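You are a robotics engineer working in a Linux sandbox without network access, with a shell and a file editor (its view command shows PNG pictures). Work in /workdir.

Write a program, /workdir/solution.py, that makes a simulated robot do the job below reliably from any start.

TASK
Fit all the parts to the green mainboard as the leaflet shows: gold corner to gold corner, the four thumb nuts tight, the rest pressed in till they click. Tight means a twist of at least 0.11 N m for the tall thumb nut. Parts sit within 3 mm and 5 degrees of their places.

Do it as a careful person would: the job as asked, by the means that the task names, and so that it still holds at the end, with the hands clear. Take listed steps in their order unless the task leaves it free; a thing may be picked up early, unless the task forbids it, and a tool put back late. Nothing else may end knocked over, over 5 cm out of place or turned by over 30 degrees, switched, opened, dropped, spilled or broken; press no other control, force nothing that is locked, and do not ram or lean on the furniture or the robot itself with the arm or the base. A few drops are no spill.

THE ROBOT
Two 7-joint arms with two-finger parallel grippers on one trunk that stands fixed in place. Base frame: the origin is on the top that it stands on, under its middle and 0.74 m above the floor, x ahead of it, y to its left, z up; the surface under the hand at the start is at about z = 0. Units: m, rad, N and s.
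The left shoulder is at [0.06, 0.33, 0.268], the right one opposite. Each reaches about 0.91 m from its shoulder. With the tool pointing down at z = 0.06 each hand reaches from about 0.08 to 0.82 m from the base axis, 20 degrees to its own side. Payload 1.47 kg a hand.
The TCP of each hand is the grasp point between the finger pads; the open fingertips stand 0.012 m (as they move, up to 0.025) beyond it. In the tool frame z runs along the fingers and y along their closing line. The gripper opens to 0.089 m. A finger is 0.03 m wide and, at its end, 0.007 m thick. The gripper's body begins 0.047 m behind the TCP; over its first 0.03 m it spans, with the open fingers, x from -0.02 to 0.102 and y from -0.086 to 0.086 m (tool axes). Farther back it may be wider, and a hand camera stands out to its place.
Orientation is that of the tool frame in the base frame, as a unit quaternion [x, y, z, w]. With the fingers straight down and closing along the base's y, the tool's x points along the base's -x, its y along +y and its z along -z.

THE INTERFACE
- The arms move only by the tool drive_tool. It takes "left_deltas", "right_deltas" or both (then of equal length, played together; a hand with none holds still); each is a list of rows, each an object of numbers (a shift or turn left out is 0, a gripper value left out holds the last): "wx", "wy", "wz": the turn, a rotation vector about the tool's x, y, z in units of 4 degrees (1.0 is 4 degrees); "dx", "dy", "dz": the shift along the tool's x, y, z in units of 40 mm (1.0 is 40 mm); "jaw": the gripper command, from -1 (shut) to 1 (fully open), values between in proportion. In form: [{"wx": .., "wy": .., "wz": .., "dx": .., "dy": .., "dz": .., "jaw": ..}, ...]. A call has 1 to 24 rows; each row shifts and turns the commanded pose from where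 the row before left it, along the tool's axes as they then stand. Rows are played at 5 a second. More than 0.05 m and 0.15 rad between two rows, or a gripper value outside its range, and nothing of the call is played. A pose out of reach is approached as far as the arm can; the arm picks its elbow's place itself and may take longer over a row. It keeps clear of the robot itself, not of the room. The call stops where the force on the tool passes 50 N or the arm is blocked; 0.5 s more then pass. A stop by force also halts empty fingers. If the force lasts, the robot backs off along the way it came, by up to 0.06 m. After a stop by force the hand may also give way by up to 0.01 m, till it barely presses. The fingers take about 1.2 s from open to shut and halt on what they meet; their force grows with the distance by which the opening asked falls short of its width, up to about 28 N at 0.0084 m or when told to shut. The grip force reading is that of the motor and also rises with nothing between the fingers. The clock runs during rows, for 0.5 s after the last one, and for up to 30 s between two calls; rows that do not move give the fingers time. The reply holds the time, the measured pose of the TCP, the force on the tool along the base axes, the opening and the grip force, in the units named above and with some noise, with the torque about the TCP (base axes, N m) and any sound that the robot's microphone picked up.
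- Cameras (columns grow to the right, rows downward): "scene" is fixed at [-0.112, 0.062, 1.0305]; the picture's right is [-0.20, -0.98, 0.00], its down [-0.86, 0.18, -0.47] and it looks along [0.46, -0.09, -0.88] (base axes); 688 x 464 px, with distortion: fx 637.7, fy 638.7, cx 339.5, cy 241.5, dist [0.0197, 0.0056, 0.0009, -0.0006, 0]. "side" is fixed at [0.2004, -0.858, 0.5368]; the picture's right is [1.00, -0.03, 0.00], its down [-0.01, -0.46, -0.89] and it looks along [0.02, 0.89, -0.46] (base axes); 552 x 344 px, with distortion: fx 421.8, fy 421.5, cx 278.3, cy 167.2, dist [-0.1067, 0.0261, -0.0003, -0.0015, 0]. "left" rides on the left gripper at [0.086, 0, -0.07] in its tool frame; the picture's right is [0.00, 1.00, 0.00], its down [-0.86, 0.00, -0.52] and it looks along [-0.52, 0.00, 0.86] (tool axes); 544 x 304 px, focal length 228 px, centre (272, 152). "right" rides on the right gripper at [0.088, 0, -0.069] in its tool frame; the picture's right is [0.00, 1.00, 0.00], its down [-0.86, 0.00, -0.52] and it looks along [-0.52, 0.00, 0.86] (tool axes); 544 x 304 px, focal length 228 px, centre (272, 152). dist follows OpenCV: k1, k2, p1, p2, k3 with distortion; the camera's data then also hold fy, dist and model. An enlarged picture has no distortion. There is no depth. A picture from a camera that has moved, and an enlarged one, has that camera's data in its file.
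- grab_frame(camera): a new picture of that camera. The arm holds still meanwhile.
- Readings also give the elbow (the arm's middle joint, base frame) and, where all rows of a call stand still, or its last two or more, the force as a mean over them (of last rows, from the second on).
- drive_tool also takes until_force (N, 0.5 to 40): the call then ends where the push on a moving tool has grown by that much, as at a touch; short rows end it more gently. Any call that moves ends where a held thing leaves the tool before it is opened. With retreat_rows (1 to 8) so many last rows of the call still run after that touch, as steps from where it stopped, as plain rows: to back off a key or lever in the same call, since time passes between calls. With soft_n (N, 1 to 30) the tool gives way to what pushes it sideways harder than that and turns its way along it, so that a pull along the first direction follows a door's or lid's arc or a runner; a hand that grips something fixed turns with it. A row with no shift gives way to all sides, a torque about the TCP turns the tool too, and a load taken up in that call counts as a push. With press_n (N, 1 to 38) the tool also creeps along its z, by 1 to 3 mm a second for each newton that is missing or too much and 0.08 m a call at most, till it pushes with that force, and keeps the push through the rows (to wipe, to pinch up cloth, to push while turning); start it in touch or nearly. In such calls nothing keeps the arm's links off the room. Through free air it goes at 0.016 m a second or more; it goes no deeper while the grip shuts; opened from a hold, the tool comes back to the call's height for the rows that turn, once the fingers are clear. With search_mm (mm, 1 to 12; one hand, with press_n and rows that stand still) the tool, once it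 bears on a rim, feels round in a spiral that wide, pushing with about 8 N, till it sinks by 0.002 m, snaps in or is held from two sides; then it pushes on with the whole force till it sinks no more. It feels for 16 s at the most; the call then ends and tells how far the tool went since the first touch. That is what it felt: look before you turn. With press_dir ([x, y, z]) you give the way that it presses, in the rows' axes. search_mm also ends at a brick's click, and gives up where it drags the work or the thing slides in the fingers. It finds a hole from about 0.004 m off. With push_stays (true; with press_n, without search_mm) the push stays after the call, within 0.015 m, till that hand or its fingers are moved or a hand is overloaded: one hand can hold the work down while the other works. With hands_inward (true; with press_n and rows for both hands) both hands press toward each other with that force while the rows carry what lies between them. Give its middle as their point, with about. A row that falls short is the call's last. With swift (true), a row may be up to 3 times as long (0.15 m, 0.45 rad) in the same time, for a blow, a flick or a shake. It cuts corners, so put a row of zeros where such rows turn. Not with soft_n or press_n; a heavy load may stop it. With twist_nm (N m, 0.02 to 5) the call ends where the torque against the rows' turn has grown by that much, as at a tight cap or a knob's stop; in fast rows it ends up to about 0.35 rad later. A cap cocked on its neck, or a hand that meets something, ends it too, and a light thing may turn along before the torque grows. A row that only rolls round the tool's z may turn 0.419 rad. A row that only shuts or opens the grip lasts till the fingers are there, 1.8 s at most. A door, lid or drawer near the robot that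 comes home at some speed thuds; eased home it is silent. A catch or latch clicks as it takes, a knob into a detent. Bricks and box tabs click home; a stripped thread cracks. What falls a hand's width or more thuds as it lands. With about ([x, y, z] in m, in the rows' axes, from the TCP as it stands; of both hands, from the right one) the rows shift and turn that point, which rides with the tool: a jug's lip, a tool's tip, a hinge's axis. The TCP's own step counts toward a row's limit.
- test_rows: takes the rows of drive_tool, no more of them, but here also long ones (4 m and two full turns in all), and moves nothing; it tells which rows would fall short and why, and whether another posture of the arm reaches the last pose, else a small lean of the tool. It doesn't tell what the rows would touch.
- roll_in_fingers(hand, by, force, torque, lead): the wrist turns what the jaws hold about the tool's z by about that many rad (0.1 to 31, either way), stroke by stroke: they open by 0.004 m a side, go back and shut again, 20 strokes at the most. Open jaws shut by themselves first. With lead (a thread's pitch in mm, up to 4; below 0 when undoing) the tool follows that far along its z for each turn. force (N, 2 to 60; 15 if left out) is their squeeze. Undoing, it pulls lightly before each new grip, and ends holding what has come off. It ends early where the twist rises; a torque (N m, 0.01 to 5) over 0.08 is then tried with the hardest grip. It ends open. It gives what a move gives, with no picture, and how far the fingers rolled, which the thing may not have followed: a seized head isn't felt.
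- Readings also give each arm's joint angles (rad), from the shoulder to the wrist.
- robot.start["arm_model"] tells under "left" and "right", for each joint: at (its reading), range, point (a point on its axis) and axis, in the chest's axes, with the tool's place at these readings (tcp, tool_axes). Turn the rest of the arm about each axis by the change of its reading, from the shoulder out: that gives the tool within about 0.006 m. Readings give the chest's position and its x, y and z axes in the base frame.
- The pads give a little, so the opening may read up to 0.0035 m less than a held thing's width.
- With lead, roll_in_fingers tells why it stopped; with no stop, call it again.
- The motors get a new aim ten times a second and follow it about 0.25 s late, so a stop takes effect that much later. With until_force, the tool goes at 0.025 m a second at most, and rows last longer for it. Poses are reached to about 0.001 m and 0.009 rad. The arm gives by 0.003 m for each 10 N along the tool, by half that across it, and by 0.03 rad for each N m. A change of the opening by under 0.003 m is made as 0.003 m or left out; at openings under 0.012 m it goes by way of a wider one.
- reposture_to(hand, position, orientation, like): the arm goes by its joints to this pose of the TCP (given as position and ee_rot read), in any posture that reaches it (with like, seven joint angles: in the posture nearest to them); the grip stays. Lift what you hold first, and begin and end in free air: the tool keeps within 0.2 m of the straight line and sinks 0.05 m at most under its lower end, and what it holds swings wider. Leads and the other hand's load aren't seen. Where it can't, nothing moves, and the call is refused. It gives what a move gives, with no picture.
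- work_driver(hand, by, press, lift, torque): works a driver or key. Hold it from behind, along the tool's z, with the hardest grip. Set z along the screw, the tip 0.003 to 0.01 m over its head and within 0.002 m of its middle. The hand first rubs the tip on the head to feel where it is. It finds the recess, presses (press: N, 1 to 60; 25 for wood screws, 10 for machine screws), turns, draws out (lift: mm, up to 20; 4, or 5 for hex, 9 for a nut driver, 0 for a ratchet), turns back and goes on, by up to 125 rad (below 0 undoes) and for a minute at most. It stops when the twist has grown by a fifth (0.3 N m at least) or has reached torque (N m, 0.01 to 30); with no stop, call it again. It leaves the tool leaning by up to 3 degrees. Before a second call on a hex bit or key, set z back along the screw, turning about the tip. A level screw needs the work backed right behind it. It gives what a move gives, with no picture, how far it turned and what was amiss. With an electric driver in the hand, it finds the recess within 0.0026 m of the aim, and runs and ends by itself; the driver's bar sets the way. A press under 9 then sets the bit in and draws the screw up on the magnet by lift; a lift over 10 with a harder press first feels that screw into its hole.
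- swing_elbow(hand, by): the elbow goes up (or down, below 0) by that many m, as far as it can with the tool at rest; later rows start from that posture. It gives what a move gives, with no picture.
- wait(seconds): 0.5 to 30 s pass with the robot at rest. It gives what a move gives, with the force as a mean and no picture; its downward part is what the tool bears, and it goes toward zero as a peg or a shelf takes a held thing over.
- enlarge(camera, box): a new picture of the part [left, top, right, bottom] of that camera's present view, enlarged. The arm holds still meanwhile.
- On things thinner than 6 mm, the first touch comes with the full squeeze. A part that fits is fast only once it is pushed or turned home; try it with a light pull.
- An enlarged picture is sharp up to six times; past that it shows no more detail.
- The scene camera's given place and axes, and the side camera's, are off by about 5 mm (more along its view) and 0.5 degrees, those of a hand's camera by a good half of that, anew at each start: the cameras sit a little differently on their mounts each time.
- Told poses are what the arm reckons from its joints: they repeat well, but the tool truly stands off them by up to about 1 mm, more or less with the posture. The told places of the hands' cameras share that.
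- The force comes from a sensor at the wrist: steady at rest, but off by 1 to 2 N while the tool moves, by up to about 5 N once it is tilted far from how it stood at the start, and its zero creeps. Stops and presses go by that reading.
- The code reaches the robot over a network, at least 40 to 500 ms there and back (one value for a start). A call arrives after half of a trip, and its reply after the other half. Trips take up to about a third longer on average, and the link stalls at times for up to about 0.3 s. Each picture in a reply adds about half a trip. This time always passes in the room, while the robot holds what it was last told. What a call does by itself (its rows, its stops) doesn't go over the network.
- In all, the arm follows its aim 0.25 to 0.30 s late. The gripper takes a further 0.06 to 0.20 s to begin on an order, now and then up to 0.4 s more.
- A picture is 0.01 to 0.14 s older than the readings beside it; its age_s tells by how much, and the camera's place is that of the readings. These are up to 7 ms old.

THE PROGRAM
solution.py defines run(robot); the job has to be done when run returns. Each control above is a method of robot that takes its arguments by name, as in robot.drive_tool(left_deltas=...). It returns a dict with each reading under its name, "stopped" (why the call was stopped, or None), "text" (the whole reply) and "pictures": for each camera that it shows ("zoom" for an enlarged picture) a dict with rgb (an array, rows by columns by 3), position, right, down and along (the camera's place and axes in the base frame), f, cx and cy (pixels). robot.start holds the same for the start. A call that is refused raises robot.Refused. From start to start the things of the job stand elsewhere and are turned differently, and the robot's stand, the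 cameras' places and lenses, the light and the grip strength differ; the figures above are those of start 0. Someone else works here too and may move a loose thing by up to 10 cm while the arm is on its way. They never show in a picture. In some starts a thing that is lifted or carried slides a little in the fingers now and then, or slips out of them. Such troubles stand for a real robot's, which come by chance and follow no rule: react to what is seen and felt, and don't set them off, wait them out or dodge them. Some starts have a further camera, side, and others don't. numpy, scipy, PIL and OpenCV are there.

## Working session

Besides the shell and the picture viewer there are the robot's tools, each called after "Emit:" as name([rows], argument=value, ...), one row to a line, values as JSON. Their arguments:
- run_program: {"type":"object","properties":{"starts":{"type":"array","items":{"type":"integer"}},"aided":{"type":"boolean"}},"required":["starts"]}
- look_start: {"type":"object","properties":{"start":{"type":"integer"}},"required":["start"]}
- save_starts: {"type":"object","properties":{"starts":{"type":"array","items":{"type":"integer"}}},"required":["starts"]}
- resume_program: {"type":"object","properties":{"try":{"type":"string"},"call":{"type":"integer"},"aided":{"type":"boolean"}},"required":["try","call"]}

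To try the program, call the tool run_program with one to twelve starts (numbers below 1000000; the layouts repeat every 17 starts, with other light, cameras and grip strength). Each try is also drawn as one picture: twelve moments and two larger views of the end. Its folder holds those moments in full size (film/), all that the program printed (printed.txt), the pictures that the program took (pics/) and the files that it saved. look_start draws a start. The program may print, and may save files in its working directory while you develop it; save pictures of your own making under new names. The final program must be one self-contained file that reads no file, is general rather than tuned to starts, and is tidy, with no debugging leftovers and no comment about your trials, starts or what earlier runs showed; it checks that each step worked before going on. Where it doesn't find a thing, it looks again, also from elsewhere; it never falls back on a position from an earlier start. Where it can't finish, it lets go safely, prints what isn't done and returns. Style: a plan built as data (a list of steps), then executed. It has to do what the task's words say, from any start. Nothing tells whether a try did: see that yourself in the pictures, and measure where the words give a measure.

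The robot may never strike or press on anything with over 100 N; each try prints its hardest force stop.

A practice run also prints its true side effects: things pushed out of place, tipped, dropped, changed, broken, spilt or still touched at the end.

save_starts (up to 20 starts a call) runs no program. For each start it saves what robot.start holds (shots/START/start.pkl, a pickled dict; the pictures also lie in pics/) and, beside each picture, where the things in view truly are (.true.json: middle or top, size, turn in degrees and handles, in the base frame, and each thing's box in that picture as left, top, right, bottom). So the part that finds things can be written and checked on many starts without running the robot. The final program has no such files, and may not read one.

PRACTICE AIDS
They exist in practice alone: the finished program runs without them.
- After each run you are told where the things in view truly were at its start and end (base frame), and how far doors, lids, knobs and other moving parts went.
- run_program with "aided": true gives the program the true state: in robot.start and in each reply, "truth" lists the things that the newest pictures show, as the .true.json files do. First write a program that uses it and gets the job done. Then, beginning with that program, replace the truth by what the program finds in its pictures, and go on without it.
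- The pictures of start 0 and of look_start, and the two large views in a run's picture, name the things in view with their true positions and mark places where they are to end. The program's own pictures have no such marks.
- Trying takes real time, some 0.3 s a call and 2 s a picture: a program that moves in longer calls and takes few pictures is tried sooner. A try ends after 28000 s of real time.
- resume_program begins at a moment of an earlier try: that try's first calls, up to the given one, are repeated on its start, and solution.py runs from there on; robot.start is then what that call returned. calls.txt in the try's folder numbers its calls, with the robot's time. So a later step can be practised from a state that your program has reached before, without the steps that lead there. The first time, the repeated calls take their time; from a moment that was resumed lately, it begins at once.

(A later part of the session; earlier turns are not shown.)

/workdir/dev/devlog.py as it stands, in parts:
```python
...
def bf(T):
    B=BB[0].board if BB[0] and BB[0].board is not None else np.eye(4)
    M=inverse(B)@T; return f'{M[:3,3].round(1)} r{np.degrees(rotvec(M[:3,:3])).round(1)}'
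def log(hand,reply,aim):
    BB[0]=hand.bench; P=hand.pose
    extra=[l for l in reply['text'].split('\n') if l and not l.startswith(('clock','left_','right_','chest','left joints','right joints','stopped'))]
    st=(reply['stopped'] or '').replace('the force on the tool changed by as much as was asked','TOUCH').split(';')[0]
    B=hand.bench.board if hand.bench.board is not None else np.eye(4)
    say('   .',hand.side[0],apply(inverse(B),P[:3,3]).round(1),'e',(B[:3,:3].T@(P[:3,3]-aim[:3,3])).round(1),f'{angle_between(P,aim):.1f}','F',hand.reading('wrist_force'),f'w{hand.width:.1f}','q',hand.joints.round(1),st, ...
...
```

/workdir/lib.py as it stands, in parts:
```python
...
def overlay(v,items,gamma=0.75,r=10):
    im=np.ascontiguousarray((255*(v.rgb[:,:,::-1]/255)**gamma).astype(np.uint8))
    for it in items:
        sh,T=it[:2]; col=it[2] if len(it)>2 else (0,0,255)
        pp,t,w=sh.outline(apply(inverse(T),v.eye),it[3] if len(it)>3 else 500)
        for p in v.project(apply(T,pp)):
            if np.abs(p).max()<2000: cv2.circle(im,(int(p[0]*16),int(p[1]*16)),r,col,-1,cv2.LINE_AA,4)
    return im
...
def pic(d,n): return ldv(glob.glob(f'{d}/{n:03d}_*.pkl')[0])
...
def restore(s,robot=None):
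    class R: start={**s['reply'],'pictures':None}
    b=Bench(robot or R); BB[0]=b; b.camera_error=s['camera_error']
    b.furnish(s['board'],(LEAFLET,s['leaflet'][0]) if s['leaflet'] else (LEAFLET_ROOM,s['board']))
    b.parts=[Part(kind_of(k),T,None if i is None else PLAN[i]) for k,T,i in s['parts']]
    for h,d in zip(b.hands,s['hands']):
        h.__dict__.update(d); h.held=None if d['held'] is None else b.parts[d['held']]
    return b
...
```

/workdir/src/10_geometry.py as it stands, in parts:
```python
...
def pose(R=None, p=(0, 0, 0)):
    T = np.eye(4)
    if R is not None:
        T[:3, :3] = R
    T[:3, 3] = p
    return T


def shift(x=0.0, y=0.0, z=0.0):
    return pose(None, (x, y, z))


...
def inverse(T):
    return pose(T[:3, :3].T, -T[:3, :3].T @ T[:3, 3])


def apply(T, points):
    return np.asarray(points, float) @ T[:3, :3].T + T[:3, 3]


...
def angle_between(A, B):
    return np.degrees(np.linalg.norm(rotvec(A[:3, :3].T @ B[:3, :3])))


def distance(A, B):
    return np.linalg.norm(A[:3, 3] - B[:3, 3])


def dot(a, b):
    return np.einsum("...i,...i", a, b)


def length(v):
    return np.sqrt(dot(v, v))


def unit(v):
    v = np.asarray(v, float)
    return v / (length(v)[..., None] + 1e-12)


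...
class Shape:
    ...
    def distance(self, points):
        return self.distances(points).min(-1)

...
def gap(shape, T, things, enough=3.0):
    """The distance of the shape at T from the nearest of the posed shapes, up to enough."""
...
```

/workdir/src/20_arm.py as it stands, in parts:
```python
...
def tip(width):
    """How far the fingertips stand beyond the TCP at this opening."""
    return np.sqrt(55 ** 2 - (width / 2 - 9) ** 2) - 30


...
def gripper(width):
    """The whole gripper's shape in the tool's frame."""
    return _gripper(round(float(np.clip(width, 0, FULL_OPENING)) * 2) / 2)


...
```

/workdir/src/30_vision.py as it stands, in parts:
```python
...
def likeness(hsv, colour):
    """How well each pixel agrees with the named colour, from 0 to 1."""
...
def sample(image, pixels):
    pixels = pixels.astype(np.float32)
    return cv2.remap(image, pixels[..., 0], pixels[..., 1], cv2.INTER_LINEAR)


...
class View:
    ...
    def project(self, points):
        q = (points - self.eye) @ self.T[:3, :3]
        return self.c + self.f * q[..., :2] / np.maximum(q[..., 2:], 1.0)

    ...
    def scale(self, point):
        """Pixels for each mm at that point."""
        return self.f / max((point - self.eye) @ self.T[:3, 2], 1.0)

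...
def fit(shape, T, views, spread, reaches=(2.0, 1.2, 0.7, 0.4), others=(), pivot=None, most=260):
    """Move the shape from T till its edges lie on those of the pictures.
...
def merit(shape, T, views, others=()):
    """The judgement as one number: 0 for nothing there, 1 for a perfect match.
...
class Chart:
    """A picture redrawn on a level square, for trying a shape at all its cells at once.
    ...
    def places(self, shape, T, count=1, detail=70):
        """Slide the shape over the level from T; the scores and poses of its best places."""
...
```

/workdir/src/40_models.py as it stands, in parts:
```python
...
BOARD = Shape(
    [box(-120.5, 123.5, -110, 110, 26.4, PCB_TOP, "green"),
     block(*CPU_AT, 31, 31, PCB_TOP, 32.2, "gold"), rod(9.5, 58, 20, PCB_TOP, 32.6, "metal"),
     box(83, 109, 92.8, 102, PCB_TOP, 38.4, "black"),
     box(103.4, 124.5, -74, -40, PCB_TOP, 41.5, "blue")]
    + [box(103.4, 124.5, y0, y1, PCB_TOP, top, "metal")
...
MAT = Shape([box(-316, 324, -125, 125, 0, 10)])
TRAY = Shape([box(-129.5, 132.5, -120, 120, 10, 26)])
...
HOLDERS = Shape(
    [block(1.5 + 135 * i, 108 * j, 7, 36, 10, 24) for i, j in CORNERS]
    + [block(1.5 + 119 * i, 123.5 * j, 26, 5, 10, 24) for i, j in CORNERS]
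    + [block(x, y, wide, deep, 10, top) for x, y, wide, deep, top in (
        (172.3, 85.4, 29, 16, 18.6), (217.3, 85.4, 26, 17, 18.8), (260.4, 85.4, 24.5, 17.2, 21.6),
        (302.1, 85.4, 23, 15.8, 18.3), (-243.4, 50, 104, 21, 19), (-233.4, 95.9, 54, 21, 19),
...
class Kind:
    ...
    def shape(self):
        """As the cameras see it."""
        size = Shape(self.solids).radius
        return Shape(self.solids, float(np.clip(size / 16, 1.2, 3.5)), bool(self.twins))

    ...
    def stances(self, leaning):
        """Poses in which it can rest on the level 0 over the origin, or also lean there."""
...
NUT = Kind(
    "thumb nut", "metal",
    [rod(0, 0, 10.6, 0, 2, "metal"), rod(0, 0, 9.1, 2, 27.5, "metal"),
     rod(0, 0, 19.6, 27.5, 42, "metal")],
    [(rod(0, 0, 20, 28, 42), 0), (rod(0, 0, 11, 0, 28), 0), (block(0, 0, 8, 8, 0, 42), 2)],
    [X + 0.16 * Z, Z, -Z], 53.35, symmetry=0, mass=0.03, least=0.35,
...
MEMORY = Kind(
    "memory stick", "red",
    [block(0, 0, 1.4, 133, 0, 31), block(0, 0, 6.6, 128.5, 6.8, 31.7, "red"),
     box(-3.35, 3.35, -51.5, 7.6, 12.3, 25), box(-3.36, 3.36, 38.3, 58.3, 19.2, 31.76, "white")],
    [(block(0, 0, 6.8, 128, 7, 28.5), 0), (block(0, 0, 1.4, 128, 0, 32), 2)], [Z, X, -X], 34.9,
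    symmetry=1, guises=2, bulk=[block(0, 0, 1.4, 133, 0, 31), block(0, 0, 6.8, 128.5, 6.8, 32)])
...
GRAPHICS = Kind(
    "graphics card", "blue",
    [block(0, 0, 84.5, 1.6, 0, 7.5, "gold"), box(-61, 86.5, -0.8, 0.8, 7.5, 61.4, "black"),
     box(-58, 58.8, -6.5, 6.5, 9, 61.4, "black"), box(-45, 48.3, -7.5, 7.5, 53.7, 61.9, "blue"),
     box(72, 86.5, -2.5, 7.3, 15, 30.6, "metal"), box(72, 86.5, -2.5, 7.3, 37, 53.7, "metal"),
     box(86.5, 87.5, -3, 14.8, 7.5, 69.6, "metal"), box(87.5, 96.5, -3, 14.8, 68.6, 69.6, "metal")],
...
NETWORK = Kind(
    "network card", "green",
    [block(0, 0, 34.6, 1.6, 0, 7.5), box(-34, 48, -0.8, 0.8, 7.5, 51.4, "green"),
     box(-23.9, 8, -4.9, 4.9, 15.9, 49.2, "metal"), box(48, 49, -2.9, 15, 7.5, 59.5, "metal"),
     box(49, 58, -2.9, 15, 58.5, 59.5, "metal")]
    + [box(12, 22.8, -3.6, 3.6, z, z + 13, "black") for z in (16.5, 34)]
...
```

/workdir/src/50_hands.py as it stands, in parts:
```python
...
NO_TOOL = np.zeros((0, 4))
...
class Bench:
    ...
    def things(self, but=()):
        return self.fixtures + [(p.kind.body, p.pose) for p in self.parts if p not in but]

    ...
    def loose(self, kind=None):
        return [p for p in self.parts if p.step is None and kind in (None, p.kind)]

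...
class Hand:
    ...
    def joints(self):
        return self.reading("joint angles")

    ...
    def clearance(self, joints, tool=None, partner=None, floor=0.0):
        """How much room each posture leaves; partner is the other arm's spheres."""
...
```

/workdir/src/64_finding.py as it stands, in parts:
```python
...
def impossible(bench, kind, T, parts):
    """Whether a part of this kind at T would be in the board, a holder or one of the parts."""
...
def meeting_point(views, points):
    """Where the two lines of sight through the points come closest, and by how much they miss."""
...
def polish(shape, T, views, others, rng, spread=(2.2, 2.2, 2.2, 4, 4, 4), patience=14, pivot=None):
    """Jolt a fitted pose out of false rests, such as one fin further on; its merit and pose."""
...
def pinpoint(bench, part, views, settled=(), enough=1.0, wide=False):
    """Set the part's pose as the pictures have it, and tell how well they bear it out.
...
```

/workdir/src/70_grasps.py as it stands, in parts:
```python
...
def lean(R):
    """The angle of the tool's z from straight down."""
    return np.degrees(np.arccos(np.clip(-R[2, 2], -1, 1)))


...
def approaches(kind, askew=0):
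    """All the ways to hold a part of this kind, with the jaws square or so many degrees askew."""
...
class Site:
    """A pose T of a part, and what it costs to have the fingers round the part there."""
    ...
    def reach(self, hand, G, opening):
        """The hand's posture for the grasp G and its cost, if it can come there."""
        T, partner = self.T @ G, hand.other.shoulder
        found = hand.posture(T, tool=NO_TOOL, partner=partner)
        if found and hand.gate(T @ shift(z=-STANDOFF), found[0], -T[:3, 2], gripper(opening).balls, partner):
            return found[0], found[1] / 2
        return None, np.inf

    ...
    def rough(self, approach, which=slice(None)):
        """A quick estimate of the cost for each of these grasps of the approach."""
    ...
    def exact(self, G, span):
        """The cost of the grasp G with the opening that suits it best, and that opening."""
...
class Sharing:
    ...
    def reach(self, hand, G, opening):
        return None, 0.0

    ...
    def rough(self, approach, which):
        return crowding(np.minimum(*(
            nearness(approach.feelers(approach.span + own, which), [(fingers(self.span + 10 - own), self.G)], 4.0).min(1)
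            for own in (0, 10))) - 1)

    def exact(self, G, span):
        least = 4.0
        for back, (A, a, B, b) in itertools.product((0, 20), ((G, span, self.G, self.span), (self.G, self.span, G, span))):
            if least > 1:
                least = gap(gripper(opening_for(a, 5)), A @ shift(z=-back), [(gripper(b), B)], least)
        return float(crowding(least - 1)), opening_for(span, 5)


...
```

```bash
cd /workdir; cat > /tmp/t.py <<'E'
exec(open('lib.py').read())
import time
say=print
def why(d,n,kind,idx):
    b=restore(pic(d,n).d['state']); p=b.loose(kind)[0]; print(bf(p.pose))
    site=Site(b,[p],p.pose,(6.,3.5,2.),{})
    rows=[]
    for askew in (0,12,24,36):
        for a in approaches(kind,askew):
            l=lean(p.pose[:3,:3]@a.R)
            if l<76:
                c=a.costs+site.rough(a)
                if np.isfinite(c.min()):
                    i=c.argmin(); G=pose(a.R,a.places[i]); e=site.exact(G,a.span)
                    rows.append((c.min(),askew,l,a.span,e,[site.reach(h,G,e[1] or 30)[1] for h in b.hands],apply(G,[0,0,tip(a.span)])))
    print(len(rows))
    for r in sorted(rows,key=lambda r:r[0])[:8]: print(r)
    return b,p
why('runs/024_start93',276,NETWORK,17)
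for d,n,side,at in (('runs/024_start91',31,0,(-124.7,29.1,50.4)),('runs/024_start91',218,0,(143.9,141.5,32.2)),('runs/024_start91',223,1,(141.1,147.6,36.1))):
    b=restore(pic(d,n).d['state']); h=b.hands[side]; T=h.pose.copy(); print(bf(T), h.width); T[:3,3]=apply(b.board,at)
    print([(i,round(gap(gripper(h.width),T,[t],30),1)) for i,t in enumerate(b.things()) if gap(gripper(h.width),T,[t],30)<20], [p.kind.name for p in b.parts])
    print(bf(b.fixtures[1][1]), h.clearance(h.joints[None],NO_TOOL))
E
python /tmp/t.py; grep -n "def gripper" -B22 -A22 src/20_arm.py; grep -n "def gap" -A22 src/10_geometry.py
```

```text
[-183.1   -8.5   31.2] r[55.7 98.2 79.8]
23
(np.float64(6.319236867961362), 0, np.float64(56.68815114544088), np.float64(51.4), (inf, 0.0), [np.float64(0.219472537396376), np.float64(0.39869133232033804)], array([10.4, 10. , 25.7]))
(np.float64(7.05987397126769), 0, np.float64(49.519550517770206), np.float64(51.4), (inf, 0.0), [np.float64(0.020134519074445058), inf], array([ 5.2,  2. , 25.7]))
(np.float64(7.059873971267692), 0, np.float64(49.519550517770206), np.float64(51.4), (inf, 0.0), [np.float64(0.10553690188156124), inf], array([ 5.2,  2. , 25.7]))
(np.float64(7.083515677245522), 0, np.float64(42.05358353531797), np.float64(51.4), (12.995768301898817, 55.4), [np.float64(0.36949074018703526), np.float64(0.2693620708319863)], array([20.8,  7. , 25.7]))
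(np.float64(7.083515677245522), 0, np.float64(42.05358353531797), np.float64(51.4), (inf, 0.0), [np.float64(0.23095091463097084), np.float64(0.2076430210203213)], array([20.8,  7. , 25.7]))
(np.float64(7.18220581714248), 0, np.float64(64.22170577349705), np.float64(51.4), (11.661833258198643, 55.4), [np.float64(0.12296235187737611), inf], array([ 5.2,  4. , 25.7]))
(np.float64(7.369875094186549), 0, np.float64(71.43104021007022), np.float64(51.4), (inf, 0.0), [inf, inf], array([28.6,  9. , 25.7]))
(np.float64(7.530781744602548), 0, np.float64(14.61699726918142), np.float64(51.4), (inf, 0.0), [np.float64(0.0709222369577491), np.float64(0.1611279812246756)], array([26. , -6. , 25.7]))
[-90.1  38.5  75.8] r[   3.5 -124.3   16.4] 44.699999999999996
[(2, np.float64(2.2)), (3, np.float64(-0.4)), (4, np.float64(9.2)), (9, np.float64(-0.3)), (12, np.float64(14.1)), (26, np.float64(6.3))] ['graphics card', 'memory stick', 'memory stick', 'memory stick', 'memory stick', 'network card', 'blue heat sink', 'licence key', 'boot module', 'security module', 'narrow heat sink', 'thumb nut', 'thumb nut', 'beeper', 'thumb nut', 'copper heat sink', 'thumb nut', 'processor']
[-61.8 165.2   0. ] r[-29.9   0.5  -1.9] [28.]
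[145.5 136.3  83.8] r[-123.4  128.7   10.7] 35.7
[(1, np.float64(3.9)), (2, np.float64(16.7)), (3, np.float64(6.9)), (4, np.float64(1.7)), (6, np.float64(1.1)), (26, np.float64(4.1))] ['graphics card', 'memory stick', 'memory stick', 'memory stick', 'network card', 'boot module', 'security module', 'thumb nut', 'thumb nut', 'thumb nut', 'processor', 'blue heat sink', 'narrow heat sink', 'copper heat sink', 'thumb nut', 'memory stick', 'licence key', 'beeper']
[-61.8 165.2   0. ] r[-29.9   0.5  -1.9] [28.]
[142.2 155.   83.3] r[ 120.8 -123.7    8.4] 35.9
[(1, np.float64(3.8)), (3, np.float64(8.5)), (4, np.float64(4.9)), (6, np.float64(2.5)), (26, np.float64(6.1))] ['graphics card', 'memory stick', 'memory stick', 'memory stick', 'network card', 'boot module', 'security module', 'thumb nut', 'thumb nut', 'thumb nut', 'processor', 'blue heat sink', 'narrow heat sink', 'copper heat sink', 'thumb nut', 'memory stick', 'licence key', 'beeper']
[-61.8 165.2   0. ] r[-29.9   0.5  -1.9] [28.]
48-@lru_cache(None)
49-def _fingers(width):
50-    w, t = width / 2, tip(width)
51-    finger = [(PAD_HALF, w, w + 7, t - 41, t), (8, w + 7, w + 13.5, t - 56, t - 8),
52-              (14, w + 6, w + 30, t - 66, t - 43), (14, w + 20, w + 50, t - 82, t - 56)]
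53-    return Shape([box(-x, x, *sorted((s * y0, s * y1)), z0, z1)
54-                  for x, y0, y1, z0, z1 in finger for s in (-1, 1)])
55-
56-
57-@lru_cache(None)
58-def _gripper(width):
59-    return Shape(_fingers(width).solids + [
60-        box(-27, 27, -51, 51, -75, -46), box(-36, 36, -51, 51, -150, -75),
61-        box(-56, -33, -17, 17, -120, -80), box(75, 108, -15, 15, -98, -65),
62-        box(35, 85, -7, 7, -128, -92), rod(0, 0, 78, -190, -150)])
63-
64-
65-def fingers(width):
66-    """The shape of the two fingers in the tool's frame."""
67-    return _fingers(round(float(np.clip(width, 0, FULL_OPENING)) * 2) / 2)
68-
69-
70:def gripper(width):
71-    """The whole gripper's shape in the tool's frame."""
72-    return _gripper(round(float(np.clip(width, 0, FULL_OPENING)) * 2) / 2)
73-
74-
75-def link_poses(side, joints):
76-    """The frames of the seven links; the last is the tool's."""
77-    angles = np.asarray(joints) * JOINT_SIGN[side] + JOINT_ZERO
78-    T, frames = pose(None, SHOULDER[side]), []
79-    for i, (a, twist, d) in enumerate(LINKS):
80-        M = np.zeros(angles.shape[:-1] + (4, 4))
81-        M[..., 0, 0] = M[..., 1, 1] = np.cos(angles[..., i])
82-        M[..., 1, 0] = np.sin(angles[..., i])
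83-        M[..., 0, 1] = -M[..., 1, 0]
84-        M[..., 2:, 2:] = [[1, d], [0, 1]]
85-        T = T @ TWISTS[twist] @ shift(a) @ M
86-        frames.append(T)
87-    return np.stack(frames, -3)
88-
89-
90-def postures(side, T, last=np.linspace(-2.9, 2.9, 90), margin=0.15):
91-    """Sets of joint angles that bring the tool to T, for these angles of the last joint."""
92-    R = T[:3, :3]
294:def gap(shape, T, things, enough=3.0):
295-    """The distance of the shape at T from the nearest of the posed shapes, up to enough."""
296-    for other, P in things:
297-        M = inverse(P) @ T
298-        if (length(apply(M, shape.centre) - other.centre) < shape.radius + other.radius + enough
299-                and other.distance(apply(M, shape.balls[:, :3])).min() < shape.balls[:, 3].max() + 5 + enough):
300-            enough = min(other.nearness(apply(M, shape.wire), enough).min(),
301-                         shape.nearness(apply(inverse(M), other.wire), enough).min())
302-    return enough
303-
304-
305-def nearness(points, things, enough):
306-    """Each point's distance from the nearest of the posed shapes, up to enough."""
307-    result = np.array(np.broadcast_to(enough, points.shape[:-1]), float)
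308-    low, high = bounds_of(points, np.max(enough))
309-    for shape, T in things:
310-        centre = apply(T, shape.centre)
311-        if length(centre - np.clip(centre, low, high)) < shape.radius:
312-            result = shape.nearness(apply(inverse(T), points), result)
313-    return result
314-
315-
316-def best_first(options):
```

```bash
cd /workdir; cat > /tmp/t.py <<'E'
exec(open('t_events.py').read())
say=print
d='runs/024_start91'
vs=[pic(d,n) for n in (299,298,297)]; b=restore(vs[0].d['state']); p=b.loose(GRAPHICS)[0]; print(bf(p.pose), apply(inverse(b.board),p.centre), apply(inverse(b.board),[275,152,57]))
print([ (k.kind.name,bf(k.pose)) for k in b.loose(MEMORY)])
t=time.time(); s=pinpoint(b,p,vs,(),0.62,True); print(s,time.time()-t)
p.pose=shift(*np.array([275,152,57])-p.centre)@p.pose
t=time.time(); s=pinpoint(b,p,vs,(),0.62,True); print(s,time.time()-t)
cv2.imwrite('v/a.png',np.hstack([overlay(v,[(p.kind.shape,p.pose,(0,255,255),300)],r=9) for v in vs]))
E
python /tmp/t.py; grep -a CHANGE runs/024_start91/log.txt | grep graphics | head; sed -n '/^class Chart/,$p' src/30_vision.py
```

```text
[-103.2  -28.5    7.2] r[ 0.   0.  89.7] [-106.79  -10.78   42.  ] [-92.5    6.39  57.  ]
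[('memory stick', '[-161.5  -46.9   13.3] r[  0.3 -16.7  -0.1]'), ('memory stick', '[-190.6  -46.8   11.8] r[-0.  -0.2 -0.2]')]
PIN graphics card [0.05 0.05 0.04 0.   0.   0.  ] -> 0.05 [-96.8   4.6  93.8] r[  5.9 111.3 -87.5]
0.04872315192862094 4.0724358558654785
PIN graphics card [0.06 0.04 0.04 0.02 0.   0.  ] -> 0.07 [-123.9    3.    99. ] r[108.7  47.9  28.3]
0.07043759650970088 3.981761932373047
[2262|370] CHANGE graphics card 0.00 0.02 0.25 [-768.8 -122.9  154. ] r[ 0.   0.  89.7]
[2262|370] CHANGE graphics card 0.00 0.02 0.25 [-744.9 -189.4  154. ] r[ 0.   0.  89.7]
[2262|370] CHANGE graphics card 0.01 0.04 0.25 [-239.5   13.6   22. ] r[ 0.   0.  89.7]
[2262|370] CHANGE graphics card 0.02 0.05 0.25 [-148.9   69.    14. ] r[ 0.   0.  89.7]
[2262|370] CHANGE graphics card 0.01 0.02 0.25 [-290.3  -80.7   26. ] r[ 0.   0.  89.7]
[2262|370] CHANGE graphics card 0.71 0.79 1.00 [-106.8  -10.8   42. ] r[ 0.   0.  89.7]
[2286|377] CHANGE graphics card 0.01 0.03 0.25 [-240.4   13.4   22. ] r[ 0.   0.  89.7]
[2286|377] CHANGE graphics card 0.01 0.03 0.25 [-149.9   68.7   14. ] r[ 0.   0.  89.7]
[2286|377] CHANGE graphics card 0.99 0.80 0.99 [-106.9  -11.3   42. ] r[ 0.   0.  89.7]
[2286|377] CHANGE graphics card 0.00 0.01 0.25 [ 173.5 -163.9    6. ] r[ 0.   0.  89.7]
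class Chart:
    """A picture redrawn on a level square, for trying a shape at all its cells at once.

    It leaves out the edges of the known things, and whatever it is told to cover.
    """

    def __init__(self, view, centre, half, pitch, known=()):
        self.view, self.centre, self.pitch = view, np.asarray(centre, float), pitch
        self.middle = int(half / pitch)
        x, y = np.meshgrid(*[np.arange(-self.middle, self.middle + 1) * pitch] * 2)
        grid = self.centre + np.stack([x, y, 0 * x], -1)
        blur = 0.4 * pitch * view.scale(self.centre) + 0.1
        self.rgb = sample(cv2.GaussianBlur(view.rgb, (0, 0), blur), view.project(grid))
        self.hsv = cv2.cvtColor(self.rgb.astype(np.float32) / 255, cv2.COLOR_RGB2HSV)
        self.strokes = np.vstack([np.zeros((0, 2, 3))] + [
            apply(T, shape.strokes(apply(inverse(T), view.eye))) for shape, T in known])
        gx, gy = erased(slopes(self.rgb, 0.6), self.offsets(self.strokes) + self.middle, 4 / pitch)
        xx, xy, yy = dot(gx, gx), dot(gx, gy), dot(gy, gy)
        size = np.sqrt(xx + yy)
        self.angle = np.arctan2(2 * xy, xx - yy) / 2
        self.strength = np.clip((size - 1) / 4, 0, 1) * (size > 0.8 * cv2.dilate(size, SQUARE))
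        self.ground = view.cast(grid[::2, ::2], 0)
        self.shown, self.covered = view.shows(self.ground), []
        self.cover([])

    def excerpt(self):
        """The picture without what the chart leaves out."""
        view = copy(self.view)
        view.admits = self.admits
        view.slopes = erased(view.slopes, view.project(self.strokes), 3 * view.scale(self.centre))
        return view

    def cover(self, things):
        """Leave out where these things are seen, with a margin."""
        new = [(shape, T) for shape, T in things if not any(shape is s and T is P for s, P in self.covered)]
        if new or not things:
            self.covered += new
            self.shown &= ~hidden(self.ground.reshape(-1, 3), self.view.eye, new).reshape(self.shown.shape)
            self.open = cv2.erode(cv2.resize(self.shown.astype(np.uint8), self.angle.shape), SQUARE,
                                  iterations=round(2.4 / self.pitch))
            self.layers = {}
        return self

    def offsets(self, points):
        """How many cells from the middle the points are seen."""
        return (self.view.cast(points, self.centre[2]) - self.centre)[..., :2] / self.pitch

    def cells(self, points):
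        return np.round(np.clip(self.offsets(points), -9999, 9999)).astype(np.int32)

    def admits(self, points):
        columns, rows = np.clip(self.cells(points) + self.middle, 0, 2 * self.middle).T
        return self.open[rows, columns] > 0

    def layer(self, key):
        """The evidence at each cell for a colour, or for an edge in one of eight directions."""
        if key not in self.layers:
            if key in COLOURS:
                layer = np.where(self.open, likeness(self.hsv, key), 0.2) - 0.5
            else:
                along = np.maximum(np.cos(2 * self.angle - key * np.pi / 4), 0) ** 2
                along = (along * self.strength * self.open).astype(np.float32)
                wide = cv2.dilate(along, SQUARE)
                layer = 0.3 * along + 0.7 * wide - 0.5 * cv2.blur(wide, (11, 11))
            self.layers[key] = layer.astype(np.float32)
        return self.layers[key]

    def total(self, cells, keys, weights):
        """For each cell, the weighted sum of the keyed layers at these offsets from it."""
        n = len(self.open)
        result = np.zeros((n, n), np.float32)
        weights = weights / (weights.sum() + 1e-9)
        for (x, y), key, w in zip(cells.tolist(), keys.tolist(), weights.tolist()):
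            if max(abs(x), abs(y)) < n:
                to = result[max(-y, 0):n - max(y, 0), max(-x, 0):n - max(x, 0)]
                layer = self.layer(key)[max(y, 0):n + min(y, 0), max(x, 0):n + min(x, 0)]
                cv2.scaleAdd(layer, w, to, to)
        return result

    def places(self, shape, T, count=1, detail=70):
        """Slide the shape over the level from T; the scores and poses of its best places."""
        eye, level = apply(inverse(T), self.view.eye), self.centre[2]
        local, tangent, weight = shape.outline(eye, detail)
        a, b = (self.view.cast(apply(T, p), level) for p in (local, local + tangent))
        across = np.round(np.arctan2((b - a)[:, 0], (a - b)[:, 1]) * 8 / np.pi).astype(int) % 8
        weight = weight * np.minimum(length(b - a), 1)
        score = self.total(self.cells(a), across, weight)
        points, names, weight = shape.patches(eye, detail // 2)
        score += 0.5 * self.total(self.cells(apply(T, points)), names, weight)
        score *= shape.bulk(eye)
        depth = (apply(T, shape.centre) - self.view.eye)[2] / (level - self.view.eye[2])
        found = []
        for _ in range(count):
            _, best, _, cell = cv2.minMaxLoc(score)
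            found.append((best, shift(*(np.array(cell) - self.middle) * self.pitch * depth) @ T))
            cv2.circle(score, cell, int(0.3 * shape.radius / self.pitch), -1, -1)
        return found

    def search(self, shape, poses, count=1, detail=70):
        """The best places for all of the poses, the best first."""
        return sorted((place for T in poses for place in self.places(shape, T, count, detail)),
                      key=lambda place: -place[0])
```

View /workdir/v/a.png

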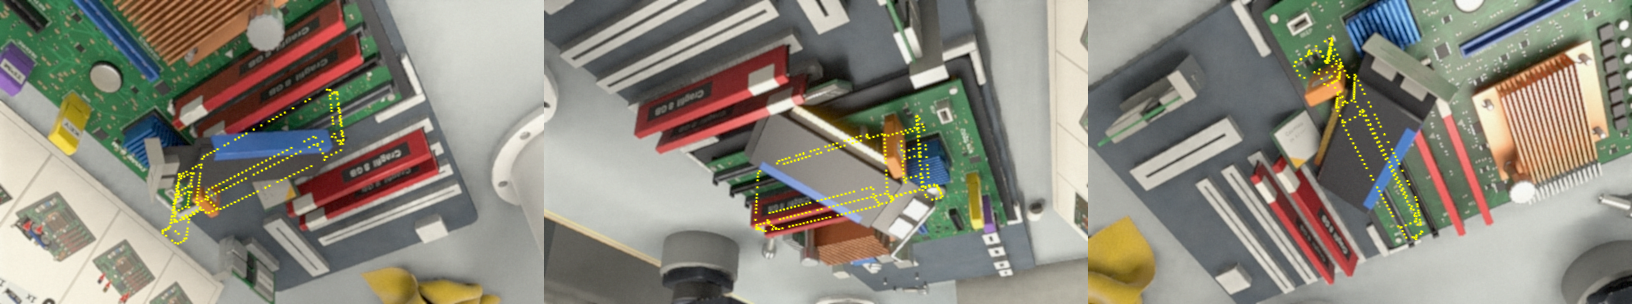

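```bash
cd /workdir; grep -n "^def fit" -A36 src/30_vision.py; cat > /tmp/t.py <<'E'
exec(open('t_events.py').read())
say=print
d='runs/024_start91'
vs=[pic(d,n) for n in (299,298,297)]; b=restore(vs[0].d['state']); p=b.loose(GRAPHICS)[0]
others=b.things([p]); kind=p.kind
def guesses(part, views, wide, pitch):
    kind, centre = part.kind, part.centre
    charts = [Chart(view, centre, kind.shape.radius + 30, pitch) for view in views[:2]]
    found = []
    for T in [*kind.stances(True), *map(pose, Rotation.random(1500, len(views)).as_matrix()[:1500 * wide])]:
        T = shift(*centre - apply(T, kind.shape.centre)) @ T
        for (first, A), (second, B) in itertools.product(*(
                chart.places(kind.shape, T, 1 + (kind in (NUT, MEMORY)), 60) for chart in charts)):
            point, miss = meeting_point(views[:2], [apply(P, kind.shape.centre) for P in (A, B)])
            score = first + second - 0.04 * miss/pitch - 0.004 * np.linalg.norm(point - centre)
            found.append((score, shift(*point - centre) @ T))
    return [T for _, T in sorted(found, key=lambda item: -item[0])]
best=(0,None)
for pitch in (1.7,3,5):
    G=guesses(p,vs,True,pitch)
    for reach in ((2.5, 2, 1.3, 0.8, 0.5),(6,4,3,2,1.3,0.8,0.5),(10,8,6,4,3,2,1.3,0.8,0.5)):
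        R=[fit(kind.shape, T, vs, (6, 6, 6, 10, 10, 10), reach, others, most=120) for T in G[:14]]
        m=[merit(kind.shape,T,vs,others) for T in R]; print(pitch,reach[0],np.array(m)); best=max(best,(max(m),R[np.argmax(m)]),key=lambda x:x[0])
print(best[0],bf(best[1]),impossible(b,kind,best[1],()))
cv2.imwrite('v/a.png',np.hstack([overlay(v,[(p.kind.shape,best[1],(0,255,255),300)],r=9) for v in vs]))
E
python /tmp/t.py
```

```text
172:def fit(shape, T, views, spread, reaches=(2.0, 1.2, 0.7, 0.4), others=(), pivot=None, most=260):
173-    """Move the shape from T till its edges lie on those of the pictures.
174-
175-    Spread is how far it is likely to be off, in mm and degrees, along the pivot's axes.
176-    """
177-    pivot = pose(None, apply(T, shape.centre)) if pivot is None else pivot
178-    from_pivot, axes = inverse(pivot) @ T, pivot[:3, :3]
179-    stiffness = 1 / (np.asarray(spread) * np.repeat([1, np.pi / 180], 3)) ** 2
180-    v, traced = np.zeros(6), np.full(6, np.inf)
181-    for reach in reaches:
182-        if np.abs((v - traced) * np.repeat([1, 50], 3)).max() > 3:
183-            tracings, traced = [Tracing(view, shape, T, others, most) for view in views], v
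184-        matches = [tracing.match(T, reach) for tracing in tracings]
185-        for _ in range(2):
186-            H, g = np.diag(stiffness), stiffness * v
187-            for t, (_, quality, planes) in zip(tracings, matches):
188-                points = apply(T, t.local)
189-                miss = dot(points - t.view.eye, planes)
190-                J = np.c_[planes @ axes, np.cross(points - apply(pivot, v[:3]), planes) @ axes]
191-                noise = max(0.2, 0.5 / t.scale)
192-                w = 40 * t.weight * quality / t.whole / noise ** 2 / (1 + (2 * miss / reach) ** 2)
193-                H, g = H + (J.T * w) @ J, g + (J.T * w) @ miss
194-            v = v - np.linalg.solve(H, g)
195-            T = pivot @ step_pose(v) @ from_pivot
196-    return T
197-
198-
199-def roughness(shape, T, view, others):
200-    """The share of a finned shape's plain underside on which the picture shows edges."""
201-    if not shape.finned or unit(apply(inverse(T), view.eye))[2] > -0.3:
202-        return 0.0
203-    points = apply(T, lattice(np.linspace(-0.4, 0.4, 17), (-0.2, 0, 0.2), [0]) * shape.extent)
204-    gx, gy = (sample(g, view.project(points)[None])[0] for g in view.slopes)
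205-    return (np.clip(np.hypot(length(gx), length(gy)) - 1.5, 0, 1) * view.shows(points, others)).mean()
206-
207-
208-def judge(shape, T, views, others=()):
1.7 2.5 [0.11 0.1  0.08 0.14 0.14 0.08 0.09 0.03 0.09 0.14 0.07 0.13 0.08 0.06]
1.7 6 [0.11 0.1  0.11 0.11 0.15 0.1  0.1  0.02 0.09 0.15 0.08 0.13 0.08 0.07]
1.7 10 [0.12 0.11 0.11 0.12 0.13 0.1  0.11 0.03 0.06 0.12 0.08 0.12 0.08 0.06]
3 2.5 [0.04 0.06 0.12 0.08 0.14 0.14 0.09 0.07 0.14 0.02 0.08 0.07 0.15 0.11]
3 6 [0.04 0.05 0.12 0.09 0.14 0.09 0.11 0.11 0.15 0.02 0.1  0.07 0.16 0.11]
3 10 [0.04 0.07 0.14 0.11 0.13 0.09 0.11 0.11 0.13 0.02 0.1  0.07 0.18 0.1 ]
5 2.5 [0.04 0.04 0.05 0.06 0.13 0.1  0.05 0.09 0.07 0.09 0.04 0.1  0.11 0.11]
5 6 [0.04 0.05 0.05 0.08 0.14 0.1  0.05 0.1  0.08 0.1  0.06 0.1  0.13 0.12]
5 10 [0.05 0.05 0.05 0.07 0.12 0.12 0.05 0.1  0.07 0.11 0.07 0.12 0.14 0.09]
0.17649102515647613 [-159.6  -21.8   26.6] r[-71.1  67.3 -70.9] True
```

View /workdir/v/a.png

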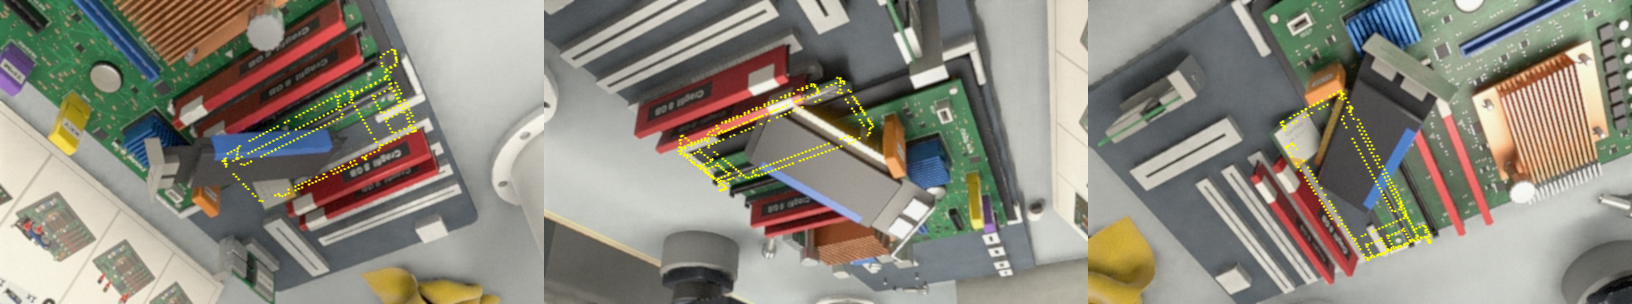

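```bash
cd /workdir; python - <<'E'
s=open('/tmp/t.py').read()
s=s.replace("kind.shape.radius + 30, pitch)","kind.shape.radius + 30, pitch, KN)").replace("best=(0,None)","best=(0,None); KN=[(s,T) for s,T in b.fixtures if s in (BOARD,TRAY,MAT,HOLDERS)]+[(q.kind.shape,q.pose) for q in b.parts if q is not p]")
s=s.replace("for pitch in (1.7,3,5):","for pitch,vv in ((1.7,vs),(3,vs),(1.7,vs[1:]),(3,vs[1:])):").replace("guesses(p,vs,True","guesses(p,vv,True").replace(",(10,8,6,4,3,2,1.3,0.8,0.5))",")")
open('/tmp/t.py','w').write(s)
E
python /tmp/t.py
```

```text
1.7 2.5 [0.06 0.02 0.08 0.08 0.05 0.06 0.07 0.09 0.05 0.09 0.04 0.04 0.12 0.04]
1.7 6 [0.05 0.03 0.09 0.08 0.05 0.09 0.07 0.1  0.05 0.09 0.04 0.04 0.11 0.05]
3 2.5 [0.05 0.11 0.14 0.04 0.07 0.09 0.04 0.05 0.05 0.04 0.11 0.04 0.04 0.07]
3 6 [0.05 0.13 0.14 0.05 0.07 0.1  0.04 0.06 0.05 0.05 0.11 0.04 0.04 0.11]
1.7 2.5 [0.14 0.08 0.06 0.14 0.02 0.05 0.07 0.03 0.1  0.02 0.02 0.04 0.05 0.03]
1.7 6 [0.14 0.08 0.06 0.14 0.03 0.07 0.05 0.04 0.06 0.05 0.03 0.05 0.05 0.03]
3 2.5 [0.05 0.09 0.13 0.05 0.04 0.04 0.03 0.1  0.04 0.11 0.09 0.08 0.04 0.06]
3 6 [0.07 0.08 0.14 0.05 0.04 0.06 0.02 0.11 0.05 0.11 0.1  0.08 0.04 0.06]
0.1439383295158825 [-124.4   15.8   40.2] r[82.8 14.2 17.1] False
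```

View /workdir/v/a.png

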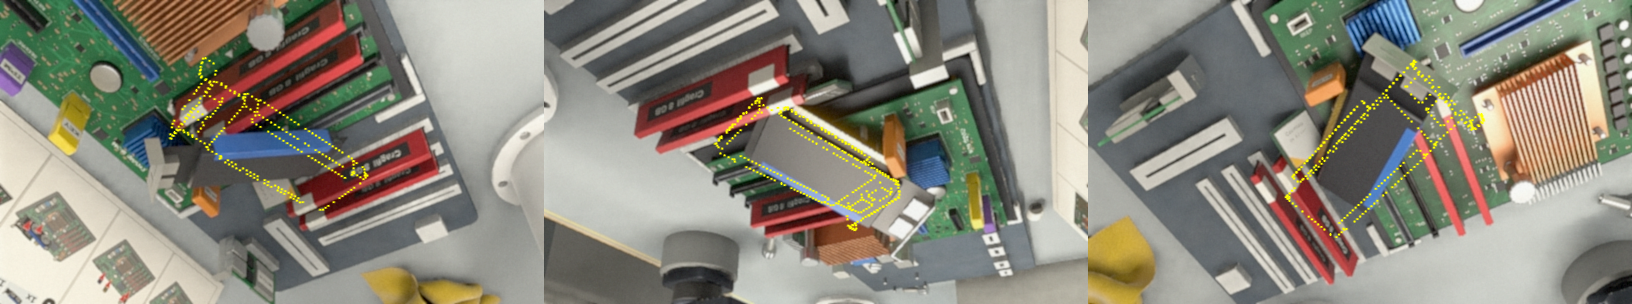

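```bash
cd /workdir; sed -n 1,75p src/30_vision.py; sed -n 208,240p src/30_vision.py; grep -n "def patches" -A22 src/10_geometry.py
```

```text
# ---------------------------------------------------------------------------
# Pictures, and fitting solid models to them
# ---------------------------------------------------------------------------

# For each colour: its hue and the tolerance on that, then its range of saturation and of brightness.
COLOURS = {
    "red": (357, 16, 0.42, 1.1, 0.06, 1.1), "orange": (24, 9, 0.45, 1.1, 0.20, 1.1),
    "copper": (21, 16, 0.22, 1.1, 0.08, 1.1), "gold": (40, 14, 0.26, 1.1, 0.13, 1.1),
    "yellow": (49, 9, 0.42, 1.1, 0.20, 1.1), "green": (135, 35, 0.20, 1.1, 0.06, 1.1),
    "blue": (218, 16, 0.46, 1.1, 0.06, 1.1), "purple": (263, 20, 0.31, 1.1, 0.12, 1.1),
    "white": (0, 360, -0.1, 0.22, 0.34, 1.1), "metal": (0, 360, -0.1, 0.24, 0.16, 1.1),
    "black": (0, 360, -0.1, 1.1, -0.1, 0.29)}
SQUARE = np.ones((3, 3), np.uint8)


def likeness(hsv, colour):
    """How well each pixel agrees with the named colour, from 0 to 1."""
    hue, tolerance, dull, vivid, dark, bright = COLOURS[colour]
    h, s, v = np.moveaxis(hsv, -1, 0)
    margins = ((tolerance - np.abs((h - hue + 180) % 360 - 180)) / 8, (s - dull) / 0.12,
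               (vivid - s) / 0.12, (v - dark) / 0.1, (bright - v) / 0.1)
    return np.clip(0.5 + np.minimum.reduce(margins), 0, 1)


def slopes(rgb, blur):
    """The colour gradients of a picture, scaled so that its grain stays under about 1."""
    tone = cv2.GaussianBlur((rgb.astype(np.float32) / 255) ** 0.75, (0, 0), blur)
    gx, gy = cv2.Sobel(tone, -1, 1, 0), cv2.Sobel(tone, -1, 0, 1)
    size = np.sqrt(dot(gx[::3, ::3], gx[::3, ::3]) + dot(gy[::3, ::3], gy[::3, ::3]))
    grain = 2.2 * np.percentile(np.r_[size[size > 0], 0], 30) + 0.012
    return gx / grain, gy / grain


def erased(gradients, strokes, width):
    """The gradients without their share across the strokes, each a pair of pixels."""
    gx, gy = gradients
    normals = np.zeros(gx.shape[:2] + (2,), np.float32)
    strokes = strokes[((strokes > 0) & (strokes < gx.shape[1::-1])).all((1, 2))]
    for (a, b), (x, y) in zip(strokes.round().astype(int).tolist(), unit(strokes[:, 1] - strokes[:, 0]).tolist()):
        cv2.line(normals, a, b, (-y, x), round(width))
    nx, ny = normals[..., :1], normals[..., 1:]
    across = gx * nx + gy * ny
    return gx - across * nx, gy - across * ny


def sample(image, pixels):
    pixels = pixels.astype(np.float32)
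    return cv2.remap(image, pixels[..., 0], pixels[..., 1], cv2.INTER_LINEAR)


def hidden(points, eye, things):
    """Whether any of the posed shapes stands between each point and the eye."""
    result, middle = np.zeros(len(points), bool), points.mean(0)
    if things:
        sight = eye - middle
        towards = np.array([T[:3, :3] @ shape.centre + T[:3, 3] for shape, T in things]) - middle
        aside = towards - np.clip(towards @ sight / (sight @ sight), 0, 1)[:, None] * sight
        for (shape, T), room in zip(things, length(aside) - length(points - middle).max()):
            if room < shape.radius:
                result |= shape.hides((points - T[:3, 3]) @ T[:3, :3], (eye - T[:3, 3]) @ T[:3, :3])
    return result


class View:
    """A picture without distortion; T is its camera's pose (x right, y down, z ahead)."""

    def __init__(self, rgb, T, f, cx, cy):
        self.rgb, self.T, self.f, self.c = np.ascontiguousarray(rgb), T, f, np.array([cx, cy])
        self.size = np.array(rgb.shape[1::-1])
        self.screens, self.admits = [], None

    @property
    def eye(self):
        return self.T[:3, 3]

def judge(shape, T, views, others=()):
    """How well the pictures bear out the shape at T: by edges, by colours, and the share seen."""
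    edges, colours, seen = np.zeros(2), np.zeros(2), 0.0
    for view in views:
        tracing = Tracing(view, shape, T, others, 300)
        edges += tracing.agreement(T).sum(), tracing.weight.sum() * (1 + roughness(shape, T, view, others))
        seen += tracing.weight.sum() / tracing.whole / len(views)
        points, names, weight = shape.patches(apply(inverse(T), view.eye), 150)
        points = apply(T, points)
        weight = weight * view.shows(points, others)
        for name in set(names):
            k = names == name
            colours += weight[k] @ view.looks(points[k], name), weight[k].sum()
    return edges[0] / (edges[1] + 1), colours[0] / (colours[1] + 0.5), seen


def merit(shape, T, views, others=()):
    """The judgement as one number: 0 for nothing there, 1 for a perfect match.

    A pose that would explain only a small patch of the pictures counts for less.
    """
    edges, colours, seen = judge(shape, T, views, others)
    bulk = np.mean([shape.bulk(apply(inverse(T), view.eye)) for view in views])
    return edges * np.sqrt(colours) * min(1.0, seen / 0.6) * bulk


class Chart:
    """A picture redrawn on a level square, for trying a shape at all its cells at once.

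    It leaves out the edges of the known things, and whatever it is told to cover.
    """

    def __init__(self, view, centre, half, pitch, known=()):
220:    def patches(self, eye, most):
221-        """Up to that many surface points seen from eye, with their colours and weights."""
222-        points, colours, normals = (column[:4 * most] for column in self.skin)
223-        facing = dot(normals, unit(eye - points))
224-        seen = np.flatnonzero(facing > 0.15)
225-        seen = seen[~self.hides(points[seen] + 0.05 * normals[seen], eye)][:most]
226-        return points[seen], colours[seen], facing[seen]
227-
228-    @cached_property
229-    def skin(self):
230-        """Points on the surface with their colours and normals, the rare colours early."""
231-        rows = []
232-        for k, (mid, half) in enumerate(zip(self.mid, self.half)):
233-            ticks = [h * self._along(2 * h) for h in half]
234-            for i, axis in enumerate((X, Y, Z)):
235-                for s in (-1, 1):
236-                    face = ticks[:i] + [[s * half[i]]] + ticks[i + 1:]
237-                    p = lattice(*face)
238-                    normal = np.tile(s * axis, (len(p), 1))
239-                    if self.round[k]:
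240-                        p[:, :2] = unit(p[:, :2]) * np.abs(p[:, :2]).max(1, keepdims=True)
241-                        normal = normal if i == 2 else unit(p * [1, 1, 0])
242-                    rows.append((mid + p, np.full(len(p), k), normal))
```

```bash
cd /workdir; sed -n 76,112p src/30_vision.py; sed -n 243,256p src/10_geometry.py; cat > /tmp/t.py <<'E'
exec(open('t_events.py').read())
say=lambda *a:None
def by_colours(part, views, rng, count=3000):
    shape = part.kind.shape
    points, names, normals = (column[:150] for column in shape.skin)
    points = points - shape.centre
    keys = sorted(set(names))
    maps = [np.dstack([cv2.GaussianBlur(likeness(view.hsv, key).astype(np.float32), (0, 0), view.scale(part.centre)) for key in keys]) for view in views]
    which = (names[:, None] == keys) * 1.0
    R, at = Rotation.random(count, 0), part.centre + rng.normal(0, 12, (count, 3))
    for jolt in np.geomspace(1, 0.15, 9):
        M = R.as_matrix().swapaxes(1, 2)
        P, N = points @ M + at[:, None], normals @ M
        good, whole = 0, 0
        for view, layers in zip(views, maps):
            facing = np.maximum(dot(N, unit(view.eye - P)), 0)
            L = sample(layers, view.project(P)).reshape(count, -1, len(keys))
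            good, whole = good + (L * which * facing[..., None]).sum(1), whole + facing @ which
        score = np.log((good + 0.3) / (whole + 1)).mean(1) - 0.004*length(at-part.centre)
        best = np.argsort(-score)[:count // 10]
        found = [pose(M[i].T, at[i]) @ shift(*-shape.centre) for i in best]
        keep = np.tile(best, 10)
        noise = jolt * rng.normal(size=(2, count, 3)) * (np.arange(count) >= len(best))[:, None]
        R, at = Rotation.from_rotvec(0.2 * noise[0]) * R[keep], at[keep] + 8 * noise[1]
    return found
def test(d,ns,kind):
    vs=[pic(d,n) for n in ns]; b=restore(vs[0].d['state']); p=min(b.loose(kind),key=lambda p:length(vs[0].project(p.centre)-vs[0].size/2)); others=b.things([p])
    t=time.time(); G=by_colours(p,vs,b.rng); t=time.time()-t; starts=[]
    for T in G:
        if len(starts) < 8 and all(angle_between(T, S) > 10 or distance(T, S) > 6 for S in starts): starts.append(T)
    for reach in ((2.5, 2, 1.3, 0.8, 0.5),(6,4,3,2,1.3,0.8,0.5)):
        R=[fit(kind.shape, T, vs, (6, 6, 6, 10, 10, 10), reach, others, most=120) for T in starts]
        m=[merit(kind.shape,T,vs,others) for T in R]; print(kind.name,round(t,1),np.array(m))
    s,T=polish(kind.shape,R[np.argmax(m)],vs,others,b.rng); print(s,bf(T))
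    return np.hstack([overlay(v,[(p.kind.shape,T,(0,255,255),300)],r=9) for v in vs])
cv2.imwrite('v/a.png',np.vstack([test('runs/024_start91',(299,298,297),GRAPHICS),test('runs/024_start90',(315,314,313),NETWORK),test('runs/024_start93',(275,274,273),NETWORK)]))
E
python /tmp/t.py
```

```text
    @cached_property
    def slopes(self):
        return slopes(self.rgb, 1.1)

    @cached_property
    def hsv(self):
        return cv2.cvtColor(cv2.GaussianBlur(self.rgb.astype(np.float32) / 255, (0, 0), 1.0),
                            cv2.COLOR_RGB2HSV)

    def project(self, points):
        q = (points - self.eye) @ self.T[:3, :3]
        return self.c + self.f * q[..., :2] / np.maximum(q[..., 2:], 1.0)

    def cast(self, points, z):
        """Where the lines of sight through the points meet the level z."""
        rays = points - self.eye
        return self.eye + rays * ((z - self.eye[2]) / rays[..., 2:])

    def scale(self, point):
        """Pixels for each mm at that point."""
        return self.f / max((point - self.eye) @ self.T[:3, 2], 1.0)

    def shows(self, points, others=()):
        """Whether each point is in the picture, and not behind a gripper or one of the others."""
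        uv = self.project(points)
        seen = ((uv > 3) & (uv < self.size - 4)).all(-1)
        if self.admits:
            seen &= self.admits(points)
        if seen.any():
            lifted = (points + 1.5 * unit(self.eye - points))[seen]
            seen[seen] = ~hidden(lifted, self.eye, (*self.screens, *others))
        return seen

    def looks(self, points, colour):
        """How well the picture agrees with the colour at each point."""
        columns, rows = np.clip(self.project(points), 0, self.size - 1).round().astype(int).T
        return likeness(self.hsv[rows, columns], colour)
        points, k, normals = (np.concatenate(column) for column in zip(*rows))
        colours = self.colour[k]
        outer = np.flatnonzero((self.nearness(points + 0.03 * normals, 1) > 0) & (colours != ""))
        _, group, counts = np.unique(colours[outer], return_inverse=True, return_counts=True)
        outer = outer[np.argsort(shuffled(len(outer)) * np.sqrt(counts[group]))]
        return points[outer], colours[outer], normals[outer]

    @cached_property
    def wire(self):
        """Points along the edges of all solids, corners included."""
        points = []
        for mid, half, is_round in zip(self.mid, self.half, self.round):
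            step = max(3.0, min(half.min() / 2, half.max() / 8, 15))
            ticks = [np.linspace(-h, h, 1 + int(np.ceil(2 * h / step))) for h in half]
graphics card 1.3 [0.34 0.34 0.26 0.31]
graphics card 1.3 [0.34 0.35 0.26 0.31]
0.34733457711607113 [-115.9   26.2   38.7] r[  -9.7   84.7 -102.9]
network card 1.2 [0.65 0.65 0.31 0.3  0.29]
network card 1.2 [0.65 0.64 0.65 0.65 0.37]
0.6533067109561753 [ -7.2 112.9  21.8] r[-102.4   -5.4   -6. ]
network card 1.2 [0.62 0.62 0.61 0.62]
network card 1.2 [0.62 0.62 0.62 0.62]
0.6179671290754989 [-183.1   -8.4   31.2] r[55.9 98.3 79.7]
```

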